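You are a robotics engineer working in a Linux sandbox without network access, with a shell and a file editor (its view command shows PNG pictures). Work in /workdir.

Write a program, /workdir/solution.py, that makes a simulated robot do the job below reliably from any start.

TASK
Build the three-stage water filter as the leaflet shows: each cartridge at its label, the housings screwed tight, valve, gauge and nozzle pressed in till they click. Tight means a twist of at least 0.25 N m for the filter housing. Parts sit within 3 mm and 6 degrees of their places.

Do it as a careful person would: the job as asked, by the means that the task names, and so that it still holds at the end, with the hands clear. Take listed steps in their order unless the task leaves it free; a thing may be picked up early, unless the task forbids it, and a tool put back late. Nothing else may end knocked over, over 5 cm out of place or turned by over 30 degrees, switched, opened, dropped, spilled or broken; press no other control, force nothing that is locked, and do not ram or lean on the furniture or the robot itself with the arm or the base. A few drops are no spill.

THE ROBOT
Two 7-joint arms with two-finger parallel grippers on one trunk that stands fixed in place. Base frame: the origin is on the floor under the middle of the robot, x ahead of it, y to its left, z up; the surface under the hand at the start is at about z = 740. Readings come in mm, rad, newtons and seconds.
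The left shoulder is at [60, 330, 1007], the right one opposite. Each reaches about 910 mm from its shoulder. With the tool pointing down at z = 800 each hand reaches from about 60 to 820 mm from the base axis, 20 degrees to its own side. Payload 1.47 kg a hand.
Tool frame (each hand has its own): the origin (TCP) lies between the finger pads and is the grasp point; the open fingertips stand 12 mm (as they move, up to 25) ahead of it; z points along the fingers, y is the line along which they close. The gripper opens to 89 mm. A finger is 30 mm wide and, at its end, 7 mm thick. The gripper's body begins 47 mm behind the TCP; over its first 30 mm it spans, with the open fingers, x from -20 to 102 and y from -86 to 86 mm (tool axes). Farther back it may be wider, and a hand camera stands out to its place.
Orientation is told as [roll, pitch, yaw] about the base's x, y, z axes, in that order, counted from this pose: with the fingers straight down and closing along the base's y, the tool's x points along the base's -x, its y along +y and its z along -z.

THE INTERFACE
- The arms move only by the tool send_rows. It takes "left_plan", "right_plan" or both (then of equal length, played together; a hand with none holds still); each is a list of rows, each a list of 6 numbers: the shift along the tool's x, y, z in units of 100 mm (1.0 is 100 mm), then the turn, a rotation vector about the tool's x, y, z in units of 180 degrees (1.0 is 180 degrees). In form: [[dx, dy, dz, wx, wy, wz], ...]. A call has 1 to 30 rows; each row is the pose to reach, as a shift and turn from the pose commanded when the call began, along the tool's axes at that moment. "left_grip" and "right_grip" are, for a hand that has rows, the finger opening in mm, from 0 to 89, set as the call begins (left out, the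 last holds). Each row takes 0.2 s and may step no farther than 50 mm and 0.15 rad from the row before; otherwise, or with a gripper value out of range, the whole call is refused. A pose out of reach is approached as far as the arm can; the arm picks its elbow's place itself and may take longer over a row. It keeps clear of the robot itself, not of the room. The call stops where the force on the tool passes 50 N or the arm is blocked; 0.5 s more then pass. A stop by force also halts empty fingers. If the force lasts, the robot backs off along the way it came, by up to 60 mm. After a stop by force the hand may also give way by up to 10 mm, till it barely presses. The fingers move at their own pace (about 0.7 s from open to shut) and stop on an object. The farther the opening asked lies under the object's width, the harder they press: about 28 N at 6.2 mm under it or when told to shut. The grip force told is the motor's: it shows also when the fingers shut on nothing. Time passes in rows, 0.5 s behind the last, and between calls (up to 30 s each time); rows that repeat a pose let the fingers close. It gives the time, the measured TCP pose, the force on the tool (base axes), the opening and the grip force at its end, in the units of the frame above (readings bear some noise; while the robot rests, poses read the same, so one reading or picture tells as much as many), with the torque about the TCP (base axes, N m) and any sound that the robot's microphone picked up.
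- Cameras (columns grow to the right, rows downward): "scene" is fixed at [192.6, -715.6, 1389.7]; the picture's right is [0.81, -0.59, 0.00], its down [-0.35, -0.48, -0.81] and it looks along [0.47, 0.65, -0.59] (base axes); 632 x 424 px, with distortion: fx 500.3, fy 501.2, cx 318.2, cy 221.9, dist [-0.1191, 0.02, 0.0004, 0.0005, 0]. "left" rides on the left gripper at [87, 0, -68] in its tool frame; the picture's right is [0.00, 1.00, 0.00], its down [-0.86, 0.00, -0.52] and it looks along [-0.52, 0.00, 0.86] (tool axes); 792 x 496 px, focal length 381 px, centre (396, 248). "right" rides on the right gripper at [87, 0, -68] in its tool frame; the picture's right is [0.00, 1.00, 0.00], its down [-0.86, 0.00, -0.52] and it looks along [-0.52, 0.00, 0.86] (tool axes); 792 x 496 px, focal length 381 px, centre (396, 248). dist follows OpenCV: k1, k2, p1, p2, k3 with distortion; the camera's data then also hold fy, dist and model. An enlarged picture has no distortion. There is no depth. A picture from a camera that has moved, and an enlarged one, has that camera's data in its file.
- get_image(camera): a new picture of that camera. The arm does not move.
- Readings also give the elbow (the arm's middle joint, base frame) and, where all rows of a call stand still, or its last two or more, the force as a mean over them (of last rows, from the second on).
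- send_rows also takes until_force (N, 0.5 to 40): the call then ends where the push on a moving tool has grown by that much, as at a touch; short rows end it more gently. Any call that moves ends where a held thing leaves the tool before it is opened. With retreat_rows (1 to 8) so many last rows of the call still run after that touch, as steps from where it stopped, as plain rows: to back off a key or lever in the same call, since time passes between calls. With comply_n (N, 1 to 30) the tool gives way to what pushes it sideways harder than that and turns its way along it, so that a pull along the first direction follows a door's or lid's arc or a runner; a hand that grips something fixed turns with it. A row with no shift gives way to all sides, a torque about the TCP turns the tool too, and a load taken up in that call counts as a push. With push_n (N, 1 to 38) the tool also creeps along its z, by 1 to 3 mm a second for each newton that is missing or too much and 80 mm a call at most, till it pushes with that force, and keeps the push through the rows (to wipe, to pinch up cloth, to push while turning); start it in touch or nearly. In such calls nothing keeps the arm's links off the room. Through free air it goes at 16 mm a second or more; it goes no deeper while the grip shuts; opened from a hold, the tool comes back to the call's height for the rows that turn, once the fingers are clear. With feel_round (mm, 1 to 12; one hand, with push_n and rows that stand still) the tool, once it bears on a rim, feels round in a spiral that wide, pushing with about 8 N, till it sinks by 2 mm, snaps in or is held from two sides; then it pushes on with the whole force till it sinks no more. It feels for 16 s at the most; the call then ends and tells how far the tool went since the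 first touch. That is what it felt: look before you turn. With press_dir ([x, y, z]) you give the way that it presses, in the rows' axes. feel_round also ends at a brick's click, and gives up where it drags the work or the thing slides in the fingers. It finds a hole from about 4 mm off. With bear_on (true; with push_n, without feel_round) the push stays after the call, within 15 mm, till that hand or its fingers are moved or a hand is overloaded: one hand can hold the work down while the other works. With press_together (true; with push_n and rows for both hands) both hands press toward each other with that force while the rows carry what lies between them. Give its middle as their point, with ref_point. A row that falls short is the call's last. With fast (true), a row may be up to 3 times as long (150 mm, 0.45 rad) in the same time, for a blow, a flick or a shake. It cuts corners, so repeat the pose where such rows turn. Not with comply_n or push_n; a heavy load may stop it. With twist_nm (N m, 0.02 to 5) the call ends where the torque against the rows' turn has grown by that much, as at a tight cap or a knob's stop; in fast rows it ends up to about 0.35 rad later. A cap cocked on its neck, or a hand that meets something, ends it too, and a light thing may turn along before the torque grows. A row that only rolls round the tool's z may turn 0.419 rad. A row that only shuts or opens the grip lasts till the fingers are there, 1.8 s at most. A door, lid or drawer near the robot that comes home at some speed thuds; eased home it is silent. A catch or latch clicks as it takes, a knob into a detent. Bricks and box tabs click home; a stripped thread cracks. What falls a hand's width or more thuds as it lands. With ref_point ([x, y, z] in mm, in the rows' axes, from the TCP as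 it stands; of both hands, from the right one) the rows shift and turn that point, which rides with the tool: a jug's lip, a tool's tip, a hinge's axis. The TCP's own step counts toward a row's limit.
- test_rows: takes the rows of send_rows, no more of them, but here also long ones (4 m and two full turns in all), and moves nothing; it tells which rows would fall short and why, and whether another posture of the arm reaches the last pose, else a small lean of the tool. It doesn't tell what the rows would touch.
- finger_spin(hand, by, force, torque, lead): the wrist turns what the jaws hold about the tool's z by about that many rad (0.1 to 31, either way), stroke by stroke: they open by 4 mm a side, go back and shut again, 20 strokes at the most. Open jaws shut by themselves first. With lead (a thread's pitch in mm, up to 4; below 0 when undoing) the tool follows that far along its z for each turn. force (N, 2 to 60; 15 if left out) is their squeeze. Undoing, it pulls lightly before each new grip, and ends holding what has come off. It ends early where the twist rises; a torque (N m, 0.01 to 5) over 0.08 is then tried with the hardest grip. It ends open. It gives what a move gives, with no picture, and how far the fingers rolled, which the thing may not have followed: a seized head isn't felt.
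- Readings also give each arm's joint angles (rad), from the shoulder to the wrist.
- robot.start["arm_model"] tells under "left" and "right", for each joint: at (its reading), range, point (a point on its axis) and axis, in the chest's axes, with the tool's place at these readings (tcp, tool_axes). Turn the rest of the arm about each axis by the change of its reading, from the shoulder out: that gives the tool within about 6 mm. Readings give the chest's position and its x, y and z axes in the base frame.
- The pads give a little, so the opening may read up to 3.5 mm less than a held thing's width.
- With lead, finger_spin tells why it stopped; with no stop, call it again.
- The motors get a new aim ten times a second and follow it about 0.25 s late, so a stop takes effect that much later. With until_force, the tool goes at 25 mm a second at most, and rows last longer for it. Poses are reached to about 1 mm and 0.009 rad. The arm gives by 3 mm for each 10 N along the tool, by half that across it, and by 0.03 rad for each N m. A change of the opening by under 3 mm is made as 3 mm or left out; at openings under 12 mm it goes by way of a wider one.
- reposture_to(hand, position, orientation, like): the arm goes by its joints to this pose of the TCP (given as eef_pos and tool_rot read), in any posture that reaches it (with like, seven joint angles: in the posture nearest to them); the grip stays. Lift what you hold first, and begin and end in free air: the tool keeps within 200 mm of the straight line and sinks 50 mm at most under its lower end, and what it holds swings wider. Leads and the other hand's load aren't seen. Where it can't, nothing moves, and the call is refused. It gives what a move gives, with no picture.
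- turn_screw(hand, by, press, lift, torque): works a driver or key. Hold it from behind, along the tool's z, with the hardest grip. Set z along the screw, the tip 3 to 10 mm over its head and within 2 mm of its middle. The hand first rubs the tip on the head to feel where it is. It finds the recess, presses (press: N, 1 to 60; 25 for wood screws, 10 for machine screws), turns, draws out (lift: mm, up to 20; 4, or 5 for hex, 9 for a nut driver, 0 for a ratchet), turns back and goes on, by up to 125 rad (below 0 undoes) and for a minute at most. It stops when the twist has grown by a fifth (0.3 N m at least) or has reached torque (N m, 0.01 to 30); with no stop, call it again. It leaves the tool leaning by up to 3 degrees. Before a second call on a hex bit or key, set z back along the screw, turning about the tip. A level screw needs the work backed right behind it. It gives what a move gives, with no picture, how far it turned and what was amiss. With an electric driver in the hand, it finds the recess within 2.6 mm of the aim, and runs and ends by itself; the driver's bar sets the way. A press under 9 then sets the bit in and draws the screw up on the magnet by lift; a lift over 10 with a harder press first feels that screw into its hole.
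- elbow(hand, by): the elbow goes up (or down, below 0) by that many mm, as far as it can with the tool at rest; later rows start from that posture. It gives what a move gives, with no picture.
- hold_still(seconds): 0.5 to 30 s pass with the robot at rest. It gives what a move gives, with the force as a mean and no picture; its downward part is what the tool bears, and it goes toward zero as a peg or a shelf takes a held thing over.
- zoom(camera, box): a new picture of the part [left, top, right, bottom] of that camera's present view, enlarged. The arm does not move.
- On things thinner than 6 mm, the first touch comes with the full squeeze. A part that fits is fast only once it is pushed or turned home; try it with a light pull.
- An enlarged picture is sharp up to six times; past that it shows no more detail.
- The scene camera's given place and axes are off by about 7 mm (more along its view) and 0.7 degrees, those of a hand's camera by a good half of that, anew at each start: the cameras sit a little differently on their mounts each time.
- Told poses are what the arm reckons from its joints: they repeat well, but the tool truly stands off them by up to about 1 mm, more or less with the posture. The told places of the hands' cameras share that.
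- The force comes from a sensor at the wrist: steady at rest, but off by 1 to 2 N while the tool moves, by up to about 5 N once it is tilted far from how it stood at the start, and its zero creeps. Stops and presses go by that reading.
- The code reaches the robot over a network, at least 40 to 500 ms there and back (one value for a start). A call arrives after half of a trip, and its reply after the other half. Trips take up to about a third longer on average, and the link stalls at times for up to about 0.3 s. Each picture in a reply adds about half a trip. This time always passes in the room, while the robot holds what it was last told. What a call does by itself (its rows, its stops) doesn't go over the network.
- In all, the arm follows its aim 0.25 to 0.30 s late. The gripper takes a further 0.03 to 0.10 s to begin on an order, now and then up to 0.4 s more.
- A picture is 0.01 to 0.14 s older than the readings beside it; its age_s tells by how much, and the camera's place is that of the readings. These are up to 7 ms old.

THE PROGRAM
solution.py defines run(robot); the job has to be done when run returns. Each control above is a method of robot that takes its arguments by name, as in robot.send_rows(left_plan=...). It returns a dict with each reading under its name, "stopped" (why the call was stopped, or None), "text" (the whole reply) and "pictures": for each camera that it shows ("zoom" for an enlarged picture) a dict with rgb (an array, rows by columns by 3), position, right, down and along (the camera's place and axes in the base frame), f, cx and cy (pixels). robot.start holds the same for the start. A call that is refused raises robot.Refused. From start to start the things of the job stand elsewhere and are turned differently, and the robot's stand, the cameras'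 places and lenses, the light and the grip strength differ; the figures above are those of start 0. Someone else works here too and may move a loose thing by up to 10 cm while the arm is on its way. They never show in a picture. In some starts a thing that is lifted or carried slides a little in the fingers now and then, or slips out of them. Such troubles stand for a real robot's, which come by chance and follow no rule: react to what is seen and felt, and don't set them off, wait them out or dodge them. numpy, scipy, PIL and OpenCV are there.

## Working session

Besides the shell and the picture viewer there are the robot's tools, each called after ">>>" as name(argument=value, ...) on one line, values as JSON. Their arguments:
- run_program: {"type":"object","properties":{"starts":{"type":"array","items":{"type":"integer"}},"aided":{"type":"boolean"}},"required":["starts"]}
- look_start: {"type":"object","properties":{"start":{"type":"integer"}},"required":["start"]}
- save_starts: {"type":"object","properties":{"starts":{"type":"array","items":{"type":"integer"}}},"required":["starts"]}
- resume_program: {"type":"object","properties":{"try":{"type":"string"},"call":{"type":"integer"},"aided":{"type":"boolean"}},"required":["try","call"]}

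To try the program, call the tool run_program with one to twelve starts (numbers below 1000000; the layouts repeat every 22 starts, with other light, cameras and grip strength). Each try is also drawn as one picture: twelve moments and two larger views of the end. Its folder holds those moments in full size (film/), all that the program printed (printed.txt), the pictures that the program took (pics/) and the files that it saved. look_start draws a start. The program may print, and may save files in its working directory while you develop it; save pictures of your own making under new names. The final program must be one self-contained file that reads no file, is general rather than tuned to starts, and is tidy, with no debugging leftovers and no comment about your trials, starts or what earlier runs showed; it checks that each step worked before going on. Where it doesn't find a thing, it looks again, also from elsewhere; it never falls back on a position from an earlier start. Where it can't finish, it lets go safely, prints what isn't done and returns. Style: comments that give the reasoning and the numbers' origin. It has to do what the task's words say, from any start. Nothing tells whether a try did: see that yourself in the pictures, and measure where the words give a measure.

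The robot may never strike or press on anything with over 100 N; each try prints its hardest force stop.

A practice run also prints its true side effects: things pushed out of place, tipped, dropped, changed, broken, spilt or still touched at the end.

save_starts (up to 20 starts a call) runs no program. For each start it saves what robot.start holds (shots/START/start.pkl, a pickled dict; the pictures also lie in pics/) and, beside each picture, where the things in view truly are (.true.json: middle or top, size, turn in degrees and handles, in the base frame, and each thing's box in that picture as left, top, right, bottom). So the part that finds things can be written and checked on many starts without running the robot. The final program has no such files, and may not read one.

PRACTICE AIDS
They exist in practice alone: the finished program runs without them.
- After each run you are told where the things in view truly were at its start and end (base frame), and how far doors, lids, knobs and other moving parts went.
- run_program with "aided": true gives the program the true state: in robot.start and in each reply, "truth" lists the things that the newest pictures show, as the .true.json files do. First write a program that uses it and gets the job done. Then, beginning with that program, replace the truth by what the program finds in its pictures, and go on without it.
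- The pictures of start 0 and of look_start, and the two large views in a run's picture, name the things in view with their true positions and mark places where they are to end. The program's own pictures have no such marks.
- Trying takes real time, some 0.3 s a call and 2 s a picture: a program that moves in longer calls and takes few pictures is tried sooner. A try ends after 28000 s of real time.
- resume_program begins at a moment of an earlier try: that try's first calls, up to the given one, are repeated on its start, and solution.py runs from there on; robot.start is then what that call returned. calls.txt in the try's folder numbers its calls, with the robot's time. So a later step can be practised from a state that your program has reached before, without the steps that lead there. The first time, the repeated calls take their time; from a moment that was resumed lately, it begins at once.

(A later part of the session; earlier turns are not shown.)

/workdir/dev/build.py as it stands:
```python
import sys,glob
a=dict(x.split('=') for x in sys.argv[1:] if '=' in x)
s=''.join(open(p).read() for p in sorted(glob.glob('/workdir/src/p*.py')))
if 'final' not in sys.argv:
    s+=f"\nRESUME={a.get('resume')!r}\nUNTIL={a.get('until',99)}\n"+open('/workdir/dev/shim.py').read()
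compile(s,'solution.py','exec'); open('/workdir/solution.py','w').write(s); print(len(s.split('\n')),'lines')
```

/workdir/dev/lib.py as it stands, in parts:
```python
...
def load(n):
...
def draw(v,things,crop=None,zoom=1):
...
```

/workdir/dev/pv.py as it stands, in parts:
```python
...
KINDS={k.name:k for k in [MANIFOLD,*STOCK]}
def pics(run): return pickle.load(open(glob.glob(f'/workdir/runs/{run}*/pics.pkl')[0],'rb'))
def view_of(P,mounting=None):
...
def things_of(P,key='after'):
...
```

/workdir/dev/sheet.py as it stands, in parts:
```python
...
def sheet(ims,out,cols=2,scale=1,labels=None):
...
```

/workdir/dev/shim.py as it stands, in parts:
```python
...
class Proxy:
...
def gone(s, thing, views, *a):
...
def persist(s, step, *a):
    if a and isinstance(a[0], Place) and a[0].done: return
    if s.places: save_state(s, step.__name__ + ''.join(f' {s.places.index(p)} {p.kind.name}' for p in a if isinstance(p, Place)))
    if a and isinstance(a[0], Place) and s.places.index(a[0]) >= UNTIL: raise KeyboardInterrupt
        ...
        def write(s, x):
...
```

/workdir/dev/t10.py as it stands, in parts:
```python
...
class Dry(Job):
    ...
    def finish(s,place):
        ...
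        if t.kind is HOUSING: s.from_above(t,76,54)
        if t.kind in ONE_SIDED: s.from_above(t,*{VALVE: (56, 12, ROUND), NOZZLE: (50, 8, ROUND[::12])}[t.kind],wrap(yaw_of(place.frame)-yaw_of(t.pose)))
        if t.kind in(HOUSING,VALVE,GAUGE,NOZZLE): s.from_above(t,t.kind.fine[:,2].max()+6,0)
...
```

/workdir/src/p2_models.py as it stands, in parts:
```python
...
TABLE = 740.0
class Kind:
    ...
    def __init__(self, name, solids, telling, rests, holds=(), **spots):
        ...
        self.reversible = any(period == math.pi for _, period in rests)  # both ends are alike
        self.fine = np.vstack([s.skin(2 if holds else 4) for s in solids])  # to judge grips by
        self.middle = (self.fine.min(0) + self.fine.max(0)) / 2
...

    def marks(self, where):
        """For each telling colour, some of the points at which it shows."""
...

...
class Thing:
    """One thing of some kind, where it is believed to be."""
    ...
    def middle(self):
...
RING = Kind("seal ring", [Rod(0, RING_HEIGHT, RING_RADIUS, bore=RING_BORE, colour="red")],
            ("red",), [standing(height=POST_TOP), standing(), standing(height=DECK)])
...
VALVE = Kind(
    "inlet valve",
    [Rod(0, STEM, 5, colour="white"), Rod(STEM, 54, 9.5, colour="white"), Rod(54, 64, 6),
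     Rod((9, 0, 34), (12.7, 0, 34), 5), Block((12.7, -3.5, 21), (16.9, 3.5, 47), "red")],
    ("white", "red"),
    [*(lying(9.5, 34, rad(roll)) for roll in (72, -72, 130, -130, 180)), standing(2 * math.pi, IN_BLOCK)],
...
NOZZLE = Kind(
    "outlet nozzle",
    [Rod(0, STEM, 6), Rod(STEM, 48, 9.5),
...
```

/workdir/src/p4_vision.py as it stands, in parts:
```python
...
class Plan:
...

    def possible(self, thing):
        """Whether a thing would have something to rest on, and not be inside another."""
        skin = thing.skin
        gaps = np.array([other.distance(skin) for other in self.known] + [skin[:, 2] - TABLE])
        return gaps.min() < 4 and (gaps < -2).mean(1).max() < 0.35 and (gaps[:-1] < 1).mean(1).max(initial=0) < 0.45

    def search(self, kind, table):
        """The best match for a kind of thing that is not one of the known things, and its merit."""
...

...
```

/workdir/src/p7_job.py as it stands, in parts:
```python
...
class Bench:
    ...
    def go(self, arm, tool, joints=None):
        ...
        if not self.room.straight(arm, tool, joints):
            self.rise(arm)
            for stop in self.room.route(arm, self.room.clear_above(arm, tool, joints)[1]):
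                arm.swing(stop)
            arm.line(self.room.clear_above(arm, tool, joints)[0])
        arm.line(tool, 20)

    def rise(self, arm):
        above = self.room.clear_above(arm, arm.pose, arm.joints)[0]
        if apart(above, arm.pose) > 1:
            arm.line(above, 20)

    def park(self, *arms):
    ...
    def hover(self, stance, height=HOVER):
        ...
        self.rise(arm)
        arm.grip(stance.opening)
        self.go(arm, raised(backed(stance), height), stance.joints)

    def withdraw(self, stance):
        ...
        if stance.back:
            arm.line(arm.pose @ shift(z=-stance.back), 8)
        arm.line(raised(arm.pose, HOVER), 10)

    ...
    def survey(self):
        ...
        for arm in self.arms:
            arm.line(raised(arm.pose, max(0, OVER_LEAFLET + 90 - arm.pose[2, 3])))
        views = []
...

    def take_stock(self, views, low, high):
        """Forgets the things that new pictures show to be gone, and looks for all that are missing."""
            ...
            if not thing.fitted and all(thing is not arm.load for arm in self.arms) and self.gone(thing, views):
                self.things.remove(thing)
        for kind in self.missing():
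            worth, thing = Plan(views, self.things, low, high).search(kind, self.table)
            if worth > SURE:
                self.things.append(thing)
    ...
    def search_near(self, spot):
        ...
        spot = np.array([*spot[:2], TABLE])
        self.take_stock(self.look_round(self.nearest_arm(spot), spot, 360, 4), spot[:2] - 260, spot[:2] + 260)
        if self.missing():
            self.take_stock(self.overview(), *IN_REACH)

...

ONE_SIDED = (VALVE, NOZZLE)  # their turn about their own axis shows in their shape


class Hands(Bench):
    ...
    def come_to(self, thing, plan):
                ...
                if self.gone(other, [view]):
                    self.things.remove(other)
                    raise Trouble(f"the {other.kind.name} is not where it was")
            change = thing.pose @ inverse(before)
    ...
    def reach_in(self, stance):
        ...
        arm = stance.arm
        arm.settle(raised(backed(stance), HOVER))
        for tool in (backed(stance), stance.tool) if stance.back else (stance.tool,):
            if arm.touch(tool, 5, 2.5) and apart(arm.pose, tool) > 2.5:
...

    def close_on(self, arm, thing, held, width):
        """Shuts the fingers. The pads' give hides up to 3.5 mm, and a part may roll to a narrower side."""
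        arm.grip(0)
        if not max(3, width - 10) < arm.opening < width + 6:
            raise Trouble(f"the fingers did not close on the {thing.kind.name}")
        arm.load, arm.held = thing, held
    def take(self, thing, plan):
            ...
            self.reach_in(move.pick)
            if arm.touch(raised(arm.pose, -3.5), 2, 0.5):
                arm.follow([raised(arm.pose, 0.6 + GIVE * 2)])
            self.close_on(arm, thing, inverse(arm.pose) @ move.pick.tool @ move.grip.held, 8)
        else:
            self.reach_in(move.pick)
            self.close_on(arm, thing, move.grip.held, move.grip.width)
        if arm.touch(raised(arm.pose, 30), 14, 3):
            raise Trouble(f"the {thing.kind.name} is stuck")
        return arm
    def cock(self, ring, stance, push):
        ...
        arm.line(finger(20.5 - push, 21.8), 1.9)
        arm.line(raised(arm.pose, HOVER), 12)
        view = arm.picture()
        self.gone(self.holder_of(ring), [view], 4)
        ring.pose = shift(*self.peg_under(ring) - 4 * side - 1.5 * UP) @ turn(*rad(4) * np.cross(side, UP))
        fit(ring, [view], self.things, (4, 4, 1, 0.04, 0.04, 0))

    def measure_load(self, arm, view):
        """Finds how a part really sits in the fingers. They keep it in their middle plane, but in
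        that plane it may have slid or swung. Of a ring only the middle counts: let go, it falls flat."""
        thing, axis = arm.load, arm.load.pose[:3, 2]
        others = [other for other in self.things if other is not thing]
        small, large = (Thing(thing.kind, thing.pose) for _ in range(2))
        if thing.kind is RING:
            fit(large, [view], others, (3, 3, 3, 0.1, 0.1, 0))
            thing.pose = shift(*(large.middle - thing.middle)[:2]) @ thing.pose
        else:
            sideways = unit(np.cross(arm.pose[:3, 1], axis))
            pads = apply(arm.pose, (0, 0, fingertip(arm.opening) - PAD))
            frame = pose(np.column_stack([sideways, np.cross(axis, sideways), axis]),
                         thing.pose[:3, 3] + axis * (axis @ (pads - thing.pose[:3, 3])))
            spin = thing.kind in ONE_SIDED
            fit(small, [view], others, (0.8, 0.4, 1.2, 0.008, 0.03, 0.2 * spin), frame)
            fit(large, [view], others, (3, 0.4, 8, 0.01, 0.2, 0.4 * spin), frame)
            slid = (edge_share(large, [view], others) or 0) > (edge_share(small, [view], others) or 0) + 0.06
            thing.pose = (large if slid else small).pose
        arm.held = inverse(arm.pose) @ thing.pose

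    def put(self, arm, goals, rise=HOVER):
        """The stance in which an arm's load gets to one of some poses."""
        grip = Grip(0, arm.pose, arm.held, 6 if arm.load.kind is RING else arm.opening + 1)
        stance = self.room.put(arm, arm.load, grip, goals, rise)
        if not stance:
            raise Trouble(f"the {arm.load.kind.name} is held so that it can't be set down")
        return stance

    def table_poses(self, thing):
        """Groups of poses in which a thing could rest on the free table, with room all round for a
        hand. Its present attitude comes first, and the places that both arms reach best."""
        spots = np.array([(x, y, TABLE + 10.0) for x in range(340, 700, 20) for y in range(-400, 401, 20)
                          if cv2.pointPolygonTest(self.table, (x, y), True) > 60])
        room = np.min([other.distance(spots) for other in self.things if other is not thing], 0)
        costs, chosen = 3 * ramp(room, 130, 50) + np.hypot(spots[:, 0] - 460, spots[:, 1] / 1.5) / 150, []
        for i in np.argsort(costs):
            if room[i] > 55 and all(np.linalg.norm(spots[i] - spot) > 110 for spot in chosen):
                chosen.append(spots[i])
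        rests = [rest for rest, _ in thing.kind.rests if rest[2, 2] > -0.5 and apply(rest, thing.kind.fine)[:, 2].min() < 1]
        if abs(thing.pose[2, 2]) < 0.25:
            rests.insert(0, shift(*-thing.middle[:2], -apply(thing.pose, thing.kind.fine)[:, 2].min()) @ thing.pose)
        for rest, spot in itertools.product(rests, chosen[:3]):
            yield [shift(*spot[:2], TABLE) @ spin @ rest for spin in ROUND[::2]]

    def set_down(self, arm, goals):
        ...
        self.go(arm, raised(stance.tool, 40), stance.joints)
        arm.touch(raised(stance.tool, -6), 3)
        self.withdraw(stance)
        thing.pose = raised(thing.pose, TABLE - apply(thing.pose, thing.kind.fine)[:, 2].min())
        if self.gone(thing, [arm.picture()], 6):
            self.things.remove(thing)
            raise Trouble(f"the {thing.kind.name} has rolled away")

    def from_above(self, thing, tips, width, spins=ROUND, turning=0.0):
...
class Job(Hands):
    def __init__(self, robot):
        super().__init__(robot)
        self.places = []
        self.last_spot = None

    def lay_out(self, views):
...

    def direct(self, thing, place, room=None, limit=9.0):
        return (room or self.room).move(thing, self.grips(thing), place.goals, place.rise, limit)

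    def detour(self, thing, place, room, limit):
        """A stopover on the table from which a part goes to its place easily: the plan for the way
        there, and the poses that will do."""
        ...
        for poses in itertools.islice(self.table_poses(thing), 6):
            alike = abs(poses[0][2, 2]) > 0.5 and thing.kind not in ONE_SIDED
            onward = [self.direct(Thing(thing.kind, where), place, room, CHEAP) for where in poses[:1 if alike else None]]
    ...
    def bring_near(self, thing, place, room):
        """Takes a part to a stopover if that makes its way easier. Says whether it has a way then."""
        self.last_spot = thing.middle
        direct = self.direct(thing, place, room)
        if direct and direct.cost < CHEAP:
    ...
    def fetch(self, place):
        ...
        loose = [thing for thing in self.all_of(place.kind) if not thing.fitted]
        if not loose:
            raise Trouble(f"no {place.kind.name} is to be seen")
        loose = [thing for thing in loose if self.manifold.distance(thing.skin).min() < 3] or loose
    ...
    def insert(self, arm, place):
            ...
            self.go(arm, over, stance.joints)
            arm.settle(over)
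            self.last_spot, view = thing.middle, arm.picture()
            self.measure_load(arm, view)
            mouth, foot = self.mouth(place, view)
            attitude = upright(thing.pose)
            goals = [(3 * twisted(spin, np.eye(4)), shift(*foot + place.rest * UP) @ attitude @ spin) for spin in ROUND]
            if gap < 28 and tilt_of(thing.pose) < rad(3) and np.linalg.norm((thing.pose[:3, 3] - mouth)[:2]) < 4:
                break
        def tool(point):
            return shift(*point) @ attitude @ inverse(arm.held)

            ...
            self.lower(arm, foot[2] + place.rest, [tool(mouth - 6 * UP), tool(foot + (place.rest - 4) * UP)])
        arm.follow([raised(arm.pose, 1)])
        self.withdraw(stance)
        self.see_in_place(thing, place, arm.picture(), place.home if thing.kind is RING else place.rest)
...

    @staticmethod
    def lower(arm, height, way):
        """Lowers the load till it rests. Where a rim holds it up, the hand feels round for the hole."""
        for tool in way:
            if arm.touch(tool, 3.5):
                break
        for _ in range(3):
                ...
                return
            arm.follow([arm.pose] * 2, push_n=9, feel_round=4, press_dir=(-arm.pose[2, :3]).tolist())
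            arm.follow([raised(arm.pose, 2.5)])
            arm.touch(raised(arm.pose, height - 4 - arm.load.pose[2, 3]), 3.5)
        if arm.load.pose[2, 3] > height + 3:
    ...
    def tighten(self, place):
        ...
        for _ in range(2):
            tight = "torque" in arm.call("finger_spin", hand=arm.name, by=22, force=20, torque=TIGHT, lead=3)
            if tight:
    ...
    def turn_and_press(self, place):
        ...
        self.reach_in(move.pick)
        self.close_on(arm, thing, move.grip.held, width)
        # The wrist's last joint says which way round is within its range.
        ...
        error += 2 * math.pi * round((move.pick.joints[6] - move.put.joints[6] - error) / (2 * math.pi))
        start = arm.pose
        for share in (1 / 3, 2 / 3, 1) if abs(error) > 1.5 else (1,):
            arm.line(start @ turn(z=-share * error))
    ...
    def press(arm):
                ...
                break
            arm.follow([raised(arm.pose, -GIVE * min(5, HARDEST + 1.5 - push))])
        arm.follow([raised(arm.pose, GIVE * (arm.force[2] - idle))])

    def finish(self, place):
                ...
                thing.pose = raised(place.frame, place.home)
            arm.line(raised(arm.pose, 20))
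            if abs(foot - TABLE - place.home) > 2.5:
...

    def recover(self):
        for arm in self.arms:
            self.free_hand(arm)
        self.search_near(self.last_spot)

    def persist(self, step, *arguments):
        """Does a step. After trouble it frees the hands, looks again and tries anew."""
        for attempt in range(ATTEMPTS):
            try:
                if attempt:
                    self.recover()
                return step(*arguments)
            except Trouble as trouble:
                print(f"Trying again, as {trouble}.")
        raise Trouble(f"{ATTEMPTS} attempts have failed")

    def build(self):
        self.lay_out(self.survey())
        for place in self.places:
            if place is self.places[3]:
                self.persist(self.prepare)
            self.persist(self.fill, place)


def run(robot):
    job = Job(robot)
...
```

View /workdir/v/a.png

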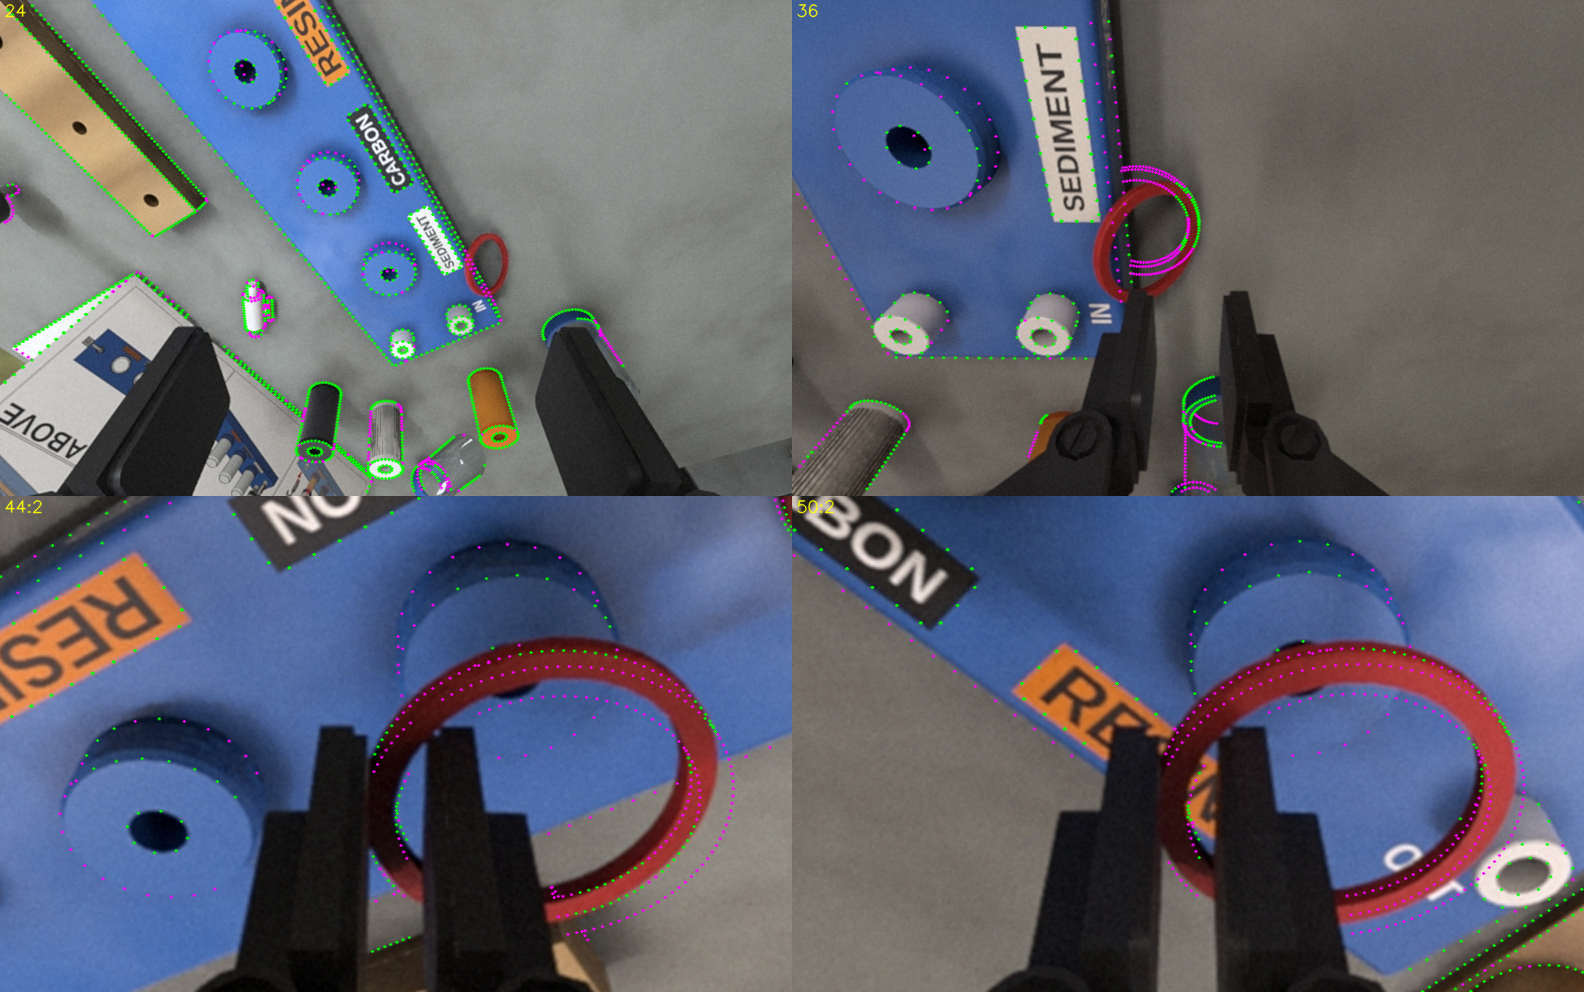

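```bash
cd /workdir; cat > src/p5_arm.py <<'EOF'


# ---------------------------------------------------------------------------
# Moving.
# ---------------------------------------------------------------------------

GIVE = 0.3  # mm by which the arm yields to each newton
STRIDE = np.array([1, 1, 1, 1, 0.7, 0.7, 0.4])  # stages of a swing for each radian that a joint goes


class Trouble(Exception):
    """A step went otherwise than planned; maybe a thing was lost. The job looks again and tries anew."""

    def __init__(self, reason, lost=None):
        super().__init__(reason)
        self.lost = lost


def raised(where, height):
    return shift(z=height) @ where


def apart(a, b):
    return np.linalg.norm(a[:3, 3] - b[:3, 3])


def twisted(a, b):
    return np.linalg.norm(rotation_vector(inverse(a) @ b))


def partway(a, b, share):
    way = inverse(a) @ b
    return a @ shift(*share * way[:3, 3]) @ turn(*share * rotation_vector(way))


class Arm:
    """One arm, with its latest readings and what it holds."""

    def __init__(self, robot, name):
        self.robot, self.name = robot, name
        start = robot.start
        chest = pose(Rotation.from_matrix(np.transpose(start["chest axes"])).as_matrix(), start["chest position"])
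        self.chain = Chain(start["arm_model"][name], chest)
        self.side = 1 if name == "left" else -1
        self.mounting = np.eye(4)          # how the camera truly sits, against how it is told to
        self.load, self.held = None, None  # the thing in the fingers, and its pose in the tool frame
        self.clicks = 0
        self.read(start)
        self.aim = self.pose               # the commanded pose, from which rows are counted

    def read(self, reply):
        def reading(name):
            return np.array(reply[f"{self.name}_{name}"], float)

        self.pose = pose(Rotation.from_euler("xyz", reading("tool_rot")).as_matrix() @ TOOL_DOWN, reading("eef_pos"))
        self.joints, self.force = reading("joint angles"), reading("wrist_force")
        self.opening = float(reading("grip_width"))
        if self.load:
            self.load.pose = self.pose @ self.held

    def call(self, control, aim, **arguments):
        """Calls a control that should leave the tool commanded to `aim`. Says why it stopped, if it did."""
        reply = getattr(self.robot, control)(**arguments)
        self.read(reply)
        self.clicks += bool(re.search("heard.*(snap|click)", reply["text"]))
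        stopped = reply["stopped"] or ""
        if aim is not None and "on the row's line" in stopped and apart(self.aim, aim) > 0.1:
            way = (aim - self.aim)[:3, 3]
            aim = partway(self.aim, aim, (self.pose - self.aim)[:3, 3] @ way / (way @ way))
        elif aim is None or stopped:
            aim = self.pose
        self.aim = aim
        if self.load and ("left the tool" in stopped or self.opening < 2):
            thing, self.load = self.load, None
            raise Trouble(f"the {thing.kind.name} left the fingers", thing)
        if "passed its limit" in stopped or "blocked" in stopped:
            raise Trouble(stopped)
        return stopped

    def follow(self, poses, grip=None, **options):
        """Goes through some poses, one row each."""
        steps = [inverse(self.aim) @ p for p in poses]
        options[self.name + "_plan"] = [[*(s[:3, 3] / 100).tolist(), *(rotation_vector(s) / math.pi).tolist()] for s in steps]
        if grip is not None:
            options[self.name + "_grip"] = float(grip)
        return self.call("send_rows", None if "push_n" in options else poses[-1], **options)

    def line(self, target, step=25.0, **options):
        """Goes straight to a pose, by `step` mm a row (a row takes 0.2 s)."""
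        start, stopped = self.aim, ""
        count = math.ceil(max(apart(start, target) / step, twisted(start, target) / 0.12) - 0.02)
        for first in range(0, count, 30):
            stopped = stopped or self.follow([partway(start, target, (i + 1) / count)
                                              for i in range(first, min(first + 30, count))], **options)
        return stopped

    def settle(self, target):
        """Goes to a pose in free air. Friction in the joints leaves up to 0.8 mm; more is taken up."""
        self.line(target, 10)
        if apart(self.pose, target) > 0.9:
            self.aim = partway(self.aim, self.pose, 0.7)
            self.line(target)

    def touch(self, target, force, step=1.2):
        """Goes straight toward a pose till it is held up, and says whether it was. A stop comes
        0.25 s late, in which rows of 1.2 mm add 5 N. As the force reads off while the arm moves,
        a stop counts only if it comes twice at the same place."""
        for again in range(6):
            before = self.pose
            if not self.line(target, step, until_force=force):
                return again > 0 and apart(self.pose, before) < 0.8
            if again and apart(self.pose, before) < 0.8:
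                break
        return True

    def grip(self, opening):
        self.follow([self.aim], np.clip(opening, 0, WIDEST))

    def swing(self, joints):
        """Goes by the joints to a posture, in stages so short that the arm keeps to the planned way."""
        for stage in np.linspace(self.joints, joints, 2 + int(np.abs((joints - self.joints) * STRIDE).max()))[1:]:
            tool = self.chain.forward(stage)[0][0]
            try:
                self.call("reposture_to", tool, hand=self.name, position=tool[:3, 3].tolist(), like=stage.tolist(),
                          orientation=Rotation.from_matrix(tool[:3, :3] @ TOOL_DOWN).as_euler("xyz").tolist())
            except self.robot.Refused:
                self.line(tool)

    def picture(self):
        return View(self.robot.get_image(camera=self.name)["pictures"][self.name], self)
EOF
python3 - <<'EOF'
s=open('/workdir/src/p7_job.py').read()
def rep(a,b,n=1):
    global s
    assert s.count(a)>=1,a
    if n: assert s.count(a)==n,(a,s.count(a))
    s=s.replace(a,b)
rep('''            arm.line(self.room.clear_above(arm, tool, joints)[0])
        arm.line(tool, 20)
''','''        arm.line(tool)
''')
rep('''        above = self.room.clear_above(arm, arm.pose, arm.joints)[0]
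        if apart(above, arm.pose) > 1:
            arm.line(above, 20)
''','''        arm.line(self.room.clear_above(arm, arm.aim, arm.joints)[0])
''')
rep('''        self.rise(arm)
        arm.grip(stance.opening)
''','''        arm.grip(stance.opening)
''')
rep('''arm.line(arm.pose @ shift(z=-stance.back), 8)''','''arm.line(arm.aim @ shift(z=-stance.back), 8)''')
rep('''arm.line(raised(arm.pose, HOVER), 10)''','''arm.line(raised(arm.aim, HOVER), 10)''')
rep('''arm.line(raised(arm.pose, max(0, OVER_LEAFLET''','''arm.line(raised(arm.aim, max(0, OVER_LEAFLET''')
rep('''                    self.things.remove(other)
                    raise Trouble(f"the {other.kind.name} is not where it was")''','''                    raise Trouble(f"the {other.kind.name} is not where it was", other)''')
rep('''        arm.settle(raised(backed(stance), HOVER))
''','''        arm.line(raised(backed(stance), arm.aim[2, 3] - backed(stance)[2, 3]))
''')
rep('''    def close_on(self, arm, thing, held, width):
        """Shuts the fingers. The pads' give hides up to 3.5 mm, and a part may roll to a narrower side."""
        arm.grip(0)
        if not max(3, width - 10) < arm.opening < width + 6:
''','''    @staticmethod
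    def close_on(arm, thing, held, least, most):
        """Shuts the fingers, which have to stop between two openings."""
        arm.grip(0)
        if not least < arm.opening < most:
''')
rep('''            if arm.touch(raised(arm.pose, -3.5), 2, 0.5):
                arm.follow([raised(arm.pose, 0.6 + GIVE * 2)])
            self.close_on(arm, thing, inverse(arm.pose) @ move.pick.tool @ move.grip.held, 8)
        else:
            self.reach_in(move.pick)
            self.close_on(arm, thing, move.grip.held, move.grip.width)
        if arm.touch(raised(arm.pose, 30), 14, 3):
''','''            # The ring is 4 mm high, so the fingertips have to be right down; yet they must not drag.
            if arm.touch(raised(arm.aim, -7), 2, 0.6):
                arm.follow([raised(arm.aim, 0.5)])
            self.close_on(arm, thing, inverse(arm.pose) @ thing.pose, 4.2, 16)
        else:
            # The pads' give hides up to 3.5 mm, and a part may roll to a narrower side.
            self.reach_in(move.pick)
            self.close_on(arm, thing, move.grip.held, max(5, move.grip.width - 10), move.grip.width + 6)
        if arm.touch(raised(arm.aim, 30), 14, 3):
''')
rep('''        arm.line(raised(arm.pose, HOVER), 12)''','''        arm.line(raised(arm.aim, HOVER), 12)''')
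a=s.index('    def measure_load(self'); b=s.index('    def table_poses(')
s=s[:a]+'''    def measure_load(self, arm, view):
        """Finds how a part really sits in the fingers. They keep it in their middle plane, but in
        that plane it may have slid or swung. A ring may tip about the line along which it is held."""
        thing, axis = arm.load, arm.load.pose[:3, 2]
        if thing.kind is RING:
            frame = arm.pose @ shift(z=fingertip(arm.opening))
            doubts = (1.5, 1, 1, 0.08, 0.04, 0), (4, 1.5, 3, 0.3, 0.15, 0)
        else:
            sideways = unit(np.cross(arm.pose[:3, 1], axis))
            pads = apply(arm.pose, (0, 0, fingertip(arm.opening) - PAD))
            frame = pose(np.column_stack([sideways, np.cross(axis, sideways), axis]),
                         thing.pose[:3, 3] + axis * (axis @ (pads - thing.pose[:3, 3])))
            spin = thing.kind in ONE_SIDED
            doubts = (0.8, 0.4, 1.2, 0.008, 0.03, 0.2 * spin), (3, 0.4, 8, 0.01, 0.2, 0.4 * spin)
        others = [other for other in self.things if other is not thing]
        firm, slid = (Thing(thing.kind, thing.pose) for _ in doubts)
        for guess, doubt in zip((firm, slid), doubts):
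            fit(guess, [view], others, doubt, frame)
        better = (edge_share(slid, [view], others) or 0) > (edge_share(firm, [view], others) or 0) + 0.06
        thing.pose = (slid if better else firm).pose
        arm.held = inverse(arm.pose) @ thing.pose

    @staticmethod
    def present_grip(arm):
        """The grip by which the load is aimed. A ring counts as lying flat at the height of the
        fingertips, as it falls flat when it is let go."""
        if arm.load.kind is not RING:
            return Grip(0, arm.pose, arm.held, arm.opening + 1)
        tips = apply(arm.pose, [(x, 0, fingertip(arm.opening)) for x in (-PAD, PAD)])[:, 2].min()
        return Grip(0, arm.pose, inverse(arm.pose) @ shift(*arm.load.middle[:2], tips), 6)

    def put(self, arm, goals, rise=HOVER):
        """The stance in which an arm's load gets to one of some poses."""
        stance = self.room.put(arm, arm.load, self.present_grip(arm), goals, rise)
        if not stance:
            raise Trouble(f"the {arm.load.kind.name} is held so that it can't be set down")
        return stance

'''+s[b:]
rep('''        rests = [rest for rest, _ in thing.kind.rests if rest[2, 2] > -0.5 and apply(rest, thing.kind.fine)[:, 2].min() < 1]
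        if abs(thing.pose[2, 2]) < 0.25:
''','''        rests = [rest for rest, _ in thing.kind.rests if rest[2, 2] > -0.5 and apply(rest, thing.kind.fine)[:, 2].min() < 1]
        if thing.kind is RING:
            rests = [shift(z=3)]
        elif abs(thing.pose[2, 2]) < 0.25:
''')
rep('''        arm.touch(raised(stance.tool, -6), 3)
        self.withdraw(stance)
        thing.pose = raised(thing.pose, TABLE - apply(thing.pose, thing.kind.fine)[:, 2].min())
        if self.gone(thing, [arm.picture()], 6):
            self.things.remove(thing)
            raise Trouble(f"the {thing.kind.name} has rolled away")
''','''        arm.touch(raised(stance.tool, -8), 3)
        arm.follow([raised(arm.aim, 0.5)])
        thing.pose = arm.pose @ self.present_grip(arm).held
        self.withdraw(stance)
        thing.pose = raised(thing.pose, TABLE - apply(thing.pose, thing.kind.fine)[:, 2].min())
        if self.gone(thing, [arm.picture()], 6):
            raise Trouble(f"the {thing.kind.name} has rolled away", thing)
''')
rep('''        self.last_spot = None
''','')
rep('''        self.last_spot = thing.middle
''','')
rep('''    def direct(self, thing, place, room=None, limit=9.0):
''','''    def direct(self, thing, place, room=None, limit=9.0):
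        """The move straight to a place. A ring that leans steeply has to be laid flat first."""
        if thing.kind is RING and tilt_of(thing.pose) > rad(22):
            return None
''')
rep('''            self.last_spot, view = thing.middle, arm.picture()
            self.measure_load(arm, view)
            mouth, foot = self.mouth(place, view)
            attitude = upright(thing.pose)
''','''            view = arm.picture()
            self.measure_load(arm, view)
            if thing.kind is RING and tilt_of(thing.pose) > rad(25):
                raise Trouble("the seal ring hangs askew")
            mouth, foot = self.mouth(place, view)
            held = self.present_grip(arm).held
            now = arm.pose @ held
            attitude = upright(now)
''')
rep('''tilt_of(thing.pose) < rad(3) and np.linalg.norm((thing.pose[:3, 3] - mouth)[:2]) < 4''','''tilt_of(now) < rad(3) and np.linalg.norm((now[:3, 3] - mouth)[:2]) < 4''')
rep('''            arm.settle(over)
''','')
rep('''attitude @ inverse(arm.held)''','''attitude @ inverse(held)''')
rep('''        arm.follow([raised(arm.pose, 1)])
''','''        arm.follow([raised(arm.aim, 0.5)])
''')
rep('''            arm.follow([arm.pose] * 2, push_n=9, feel_round=4, press_dir=(-arm.pose[2, :3]).tolist())
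            arm.follow([raised(arm.pose, 2.5)])
            arm.touch(raised(arm.pose, height''','''            arm.follow([arm.aim] * 2, push_n=9, feel_round=4, press_dir=(-arm.aim[2, :3]).tolist())
            arm.follow([raised(arm.aim, 3)])
            arm.touch(raised(arm.aim, height''')
rep('''            self.things.remove(thing)
            place.thing = None
            raise Trouble(f"the {thing.kind.name} is not at its place")''','''            raise Trouble(f"the {thing.kind.name} is not at its place", thing)''')
rep('''arm.call("finger_spin", hand''','''arm.call("finger_spin", None, hand''')
rep('''self.close_on(arm, thing, move.grip.held, width)''','''self.close_on(arm, thing, move.grip.held, width - 4, width + 4)''')
rep('''        start = arm.pose
''','''        start = arm.aim
''')
rep('''arm.follow([raised(arm.pose, -GIVE''','''arm.follow([raised(arm.aim, -GIVE''')
rep('''arm.follow([raised(arm.pose, GIVE * (arm.force[2] - idle))])''','''arm.line(arm.pose)''')
rep('''arm.line(raised(arm.pose, 20))''','''arm.line(raised(arm.aim, 20))''')
rep('''        if not loose:
            raise''','''        if not loose:
            raise''')
a=s.index('    def recover(self)'); b=s.index('    def build(self)')
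s=s[:a]+'''    def recover(self):
        """Frees the hands, and looks where the trouble was."""
        spot = self.lost.pop() if self.lost else max(self.arms, key=lambda arm: apart(arm.pose, parking(arm))).pose[:3, 3]
        for arm in self.arms:
            self.free_hand(arm)
        self.search_near(spot)

    def persist(self, step, *arguments):
        """Does a step. After trouble it recovers and tries anew."""
        for attempt in range(ATTEMPTS):
            try:
                if attempt:
                    self.recover()
                return step(*arguments)
            except Trouble as trouble:
                print(f"Trying again, as {trouble}.")
                if trouble.lost:
                    self.things.remove(trouble.lost)
                    self.lost.append(trouble.lost.middle)
                    for place in self.places:
                        if place.thing is trouble.lost:
                            place.thing, place.done = None, False
        raise Trouble(f"{ATTEMPTS} attempts have failed")

'''+s[b:]
rep('''        self.places = []
''','''        self.places = []
        self.lost = []  # where things were last seen
''')
rep('''            worth, thing = Plan(views, self.things, low, high).search(kind, self.table)
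''','''            worth, thing = Plan(views, self.things, low, high).search(kind, self.table, fallen)
''')
rep('''    def take_stock(self, views, low, high):''','''    def take_stock(self, views, low, high, fallen=False):''')
rep('''spot[:2] - 260, spot[:2] + 260)''','''spot[:2] - 260, spot[:2] + 260, True)''')
rep('''            self.take_stock(self.overview(), *IN_REACH)''','''            self.take_stock(self.overview(), *IN_REACH, True)''')
open('/workdir/src/p7_job.py','w').write(s)

s=open('/workdir/src/p4_vision.py').read()
a=s.index('    def search(self, kind, table)')
s=s[:a]+'''    def search(self, kind, table, fallen=False):
        """The best match for a kind of thing that is not one of the known things, and its merit.
        A thing that may have fallen is also looked for on top of the others, and leaning on them."""
        holder, seats = SEATS.get(kind, (None, ()))
        seated = self.best(kind, [([thing.pose @ seat for thing in self.known if thing.kind is holder for seat in seats], 0)])
        if seated[0] > 0.2:
            return seated
        level = self.best(kind, [(self.suspects(kind, rest, period, table), period) for rest, period in kind.rests])
        if not fallen or level[0] > 0.5 or not kind.propped:
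            return level
        propped = self.best(kind, [(self.suspects(kind, rest, 2 * math.pi, table), 1) for rest in kind.propped], True)
        return propped if propped[0] > level[0] + 0.05 else level

    def best(self, kind, groups, propped=False):
        tried = []
        for poses, period in groups:
            turning = (0.03 if kind.radius > 100 else 0.12) * bool(period)
            doubt = np.array((5, 5, 4 * propped, 0.12 * propped, 0.12 * propped, turning))
            things = (thing for thing in (Thing(kind, where) for where in poses) if self.possible(thing, propped))
            for thing in itertools.islice(things, 16 if period and not propped else 8):
                views = best_views(thing, self.views, self.known, 2 + propped)
                fit(thing, views, self.known, doubt, rough=True)
                tried.append((merit(thing, views, self.known), thing, doubt))
        best = 0, None
        for _, thing, doubt in sorted(tried, key=lambda entry: -entry[0])[:5]:
            views = best_views(thing, self.views, self.known, 4)
            fit(thing, views, self.known, doubt * (0.8 if propped else 0.45))
            if self.possible(thing, propped):
                best = max(best, (merit(thing, views, self.known), thing), key=lambda pair: pair[0])
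        return best
'''
rep('''    def possible(self, thing):
        """Whether a thing would have something to rest on, and not be inside another."""''','''    def possible(self, thing, propped):
        """Whether a thing would have something to rest on, and not be inside another."""''')
rep('''        return gaps.min() < 4 and (gaps''','''        resting = gaps[:-1].min() < 7 if propped else gaps.min() < 4
        return resting and (gaps''')
open('/workdir/src/p4_vision.py','w').write(s)

s=open('/workdir/src/p2_models.py').read()
rep('''    def marks(self, where):''','''    @functools.cached_property
    def propped(self):
        """Rough poses in which a fallen part may lean on other things, or lie on top of them."""
        if self.radius > 60:
            return []
        flat = self.fine[:, 2].max() < 10
        tilts = (20, 45, 70) if flat else (30, 55, 72) if self.reversible else (55, 72, 108, 125)
        leaning = [turn(y=rad(tilt)) @ turn(z=roll) for tilt in tilts for roll in ((1.6, -1.6) if self.one_sided else (0,))]
        level = [rest for rest, _ in self.rests[:2]]
        poses = [(where, 0) for where in leaning] + [(where, height) for where in level for height in (22, 30, 44)]
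        poses += [(where, 30) for where in leaning if flat or abs(where[2, 2]) < 0.4]
        return [shift(*-apply(where, self.middle)[:2], height - apply(where, self.fine)[:, 2].min()) @ where for where, height in poses]

    def marks(self, where):''')
rep('''        self.fine = np.vstack''','''        self.one_sided = any(period and rest[2, 2] > 0.9 for rest, period in rests)  # its turn about its axis shows
        self.fine = np.vstack''')
open('/workdir/src/p2_models.py','w').write(s)
s=open('/workdir/src/p7_job.py').read()
s=s.replace('thing.kind in ONE_SIDED','thing.kind.one_sided').replace('thing.kind not in ONE_SIDED','not thing.kind.one_sided')
rep('''ONE_SIDED = (VALVE, NOZZLE)  # their turn about their own axis shows in their shape
''','')
open('/workdir/src/p7_job.py','w').write(s)
EOF
sed -i 's/t.kind in ONE_SIDED/t.kind.one_sided/' dev/t10.py
sed -i "s/if s.places: save_state(s, step.__name__ + /if s.places: save_state(s, /; s/''.join(f' {s.places.index(p)} {p.kind.name}' for p in a if isinstance(p, Place)))/''.join(f' {s.places.index(p)} {p.kind.name}' for p in a if isinstance(p, Place)))/" dev/shim.py
cat > dev/t11.py <<'EOF'
exec(open('/workdir/dev/pv.py').read().split("if __name__")[0])
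L=pics(sys.argv[1]); idx=[int(x) for x in sys.argv[3:]]; V=[view_of(L[i]) for i in idx]; T=things_of(L[idx[0]],'before'); kind=[k for k in KINDS.values() if sys.argv[2] in k.name][0]
table=pickle.load(open(sorted(glob.glob(f'/workdir/runs/{sys.argv[1]}*/state*.pkl'))[0],'rb'))['table']
c=np.mean([v.eye+v.frame[:3,2]*360 for v in V],0)[:2]; t0=time.time()
m,t=Plan(V,T,c-260,c+260).search(kind,table,True); print(m,t and (t.middle,math.degrees(tilt_of(t.pose))),time.time()-t0,[(x['centre'],x['tilt']) for x in L[idx[0]]['truth'] or [] if x['name']==kind.name])
sheet([draw(v,[t],(t.middle,190),3) for v in V],'/workdir/v/a.png',cols=4)
EOF
python3 dev/t11.py 032 ring 24 25 26 27; python3 dev/build.py
```

```text
0.6917520795697363 (array([567.94, 106.83, 761.09]), 44.72194241227088) 6.547991514205933 [([567.0, 107.0, 761.0], 44), ([588.0, -304.0, 760.0], 0), ([677.0, -294.0, 760.0], 0)]
2076 lines
```

>>> run_program(starts=[0], aided=true)

```text
start 0: the program ran to its end; ended at 1943 s after 916 calls; force stops 8, the hardest at 52 N; side effects: trio valve is still touched; picture: runs/034_start0/film.png
truly, at the start (base frame, mm): seal ring middle [507.0, -322.0, 760.0], turned -82.0 degrees; core tube middle [540.0, -414.0, 790.0], turned -103.0 degrees; sediment cartridge middle [763.0, 261.0, 776.0], turned -169.0 degrees; seal ring middle [596.0, -309.0, 760.0], turned -82.0 degrees; core tube middle [588.0, -425.0, 790.0], turned -103.0 degrees; carbon cartridge middle [810.0, 196.0, 776.0], turned -28.0 degrees; seal ring middle [685.0, -296.0, 760.0], turned -82.0 degrees; core tube middle [637.0, -436.0, 790.0], turned -103.0 degrees; resin cartridge middle [635.0, 271.0, 776.0], turned -55.0 degrees; filter housing middle [549.0,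 388.0, 767.0], turned 31.0 degrees; filter housing middle [526.0, 243.0, 787.0], turned -114.0 degrees; filter housing middle [735.0, 376.0, 767.0], turned 156.0 degrees; inlet valve middle [786.0, 50.0, 748.0], turned 143.0 degrees; pressure gauge middle [884.0, -150.0, 762.0], turned -117.0 degrees; outlet nozzle middle [886.0, -254.0, 747.0], turned -96.0 degrees; seal holder middle [596.0, -309.0, 750.0], turned -82.0 degrees
truly, at the end (base frame, mm): seal ring middle [641.0, 58.0, 772.0], turned -143.0 degrees; core tube middle [640.0, -118.0, 814.0], turned -126.0 degrees; sediment cartridge middle [641.0, 58.0, 820.0], turned -136.0 degrees; seal ring middle [640.0, -30.0, 772.0], turned -48.0 degrees; core tube middle [640.0, 58.0, 814.0], turned 150.0 degrees; carbon cartridge middle [641.0, -30.0, 820.0], turned -16.0 degrees; seal ring middle [640.0, -117.0, 772.0], turned -152.0 degrees; core tube middle [640.0, -30.0, 814.0], turned 92.0 degrees; resin cartridge middle [641.0, -118.0, 820.0], turned 18.0 degrees; filter housing middle [640.0, -30.0, 821.0], turned 42.0 degrees; filter housing middle [640.0, 58.0, 821.0], turned 91.0 degrees; filter housing middle [640.0, -118.0, 821.0], turned 28.0 degrees; inlet valve middle [258.0, 481.0, 1082.0], turned 102.0 degrees; pressure gauge middle [884.0, -150.0, 762.0], turned -117.0 degrees; outlet nozzle middle [886.0, -254.0, 747.0], turned -96.0 degrees
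[306] Trying again, as the carbon cartridge left the fingers.
[325] Trying again, as the fingers did not close on the carbon cartridge.
[567] Trying again, as stopped in row 1 (left hand): the force on the tool passed its limit at 50 N (the readings are from after the stop); the commanded pose is now the measured one.
[614] Trying again, as stopped in row 1 (left hand): the force on the tool passed its limit at 50 N (the readings are from after the stop); the commanded pose is now the measured one.
[722] Trying again, as stopped in row 1 (left hand): the force on the tool passed its limit at 51 N (the readings are from after the stop); the commanded pose is now the measured one.
[762] Trying again, as stopped in row 1 (left hand): the force on the tool passed its limit at 51 N (the readings are from after the stop); the commanded pose is now the measured one.
[799] Trying again, as stopped in row 1 (left hand): the force on the tool passed its limit at 51 N (the readings are from after the stop); the commanded pose is now the measured one.
[837] Trying again, as stopped in row 1 (left hand): the force on the tool passed its limit at 52 N (the readings are from after the stop); the commanded pose is now the measured one.
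[875] Trying again, as stopped in row 1 (left hand): the force on the tool passed its limit at 52 N (the readings are from after the stop); the commanded pose is now the measured one.
[913] Trying again, as stopped in row 1 (left hand): the force on the tool passed its limit at 52 N (the readings are from after the stop); the commanded pose is now the measured one.
[913] Giving up, as 8 attempts have failed. Not fitted:
[916] END calls 916 t 1943 cpu 108 pics 120
```

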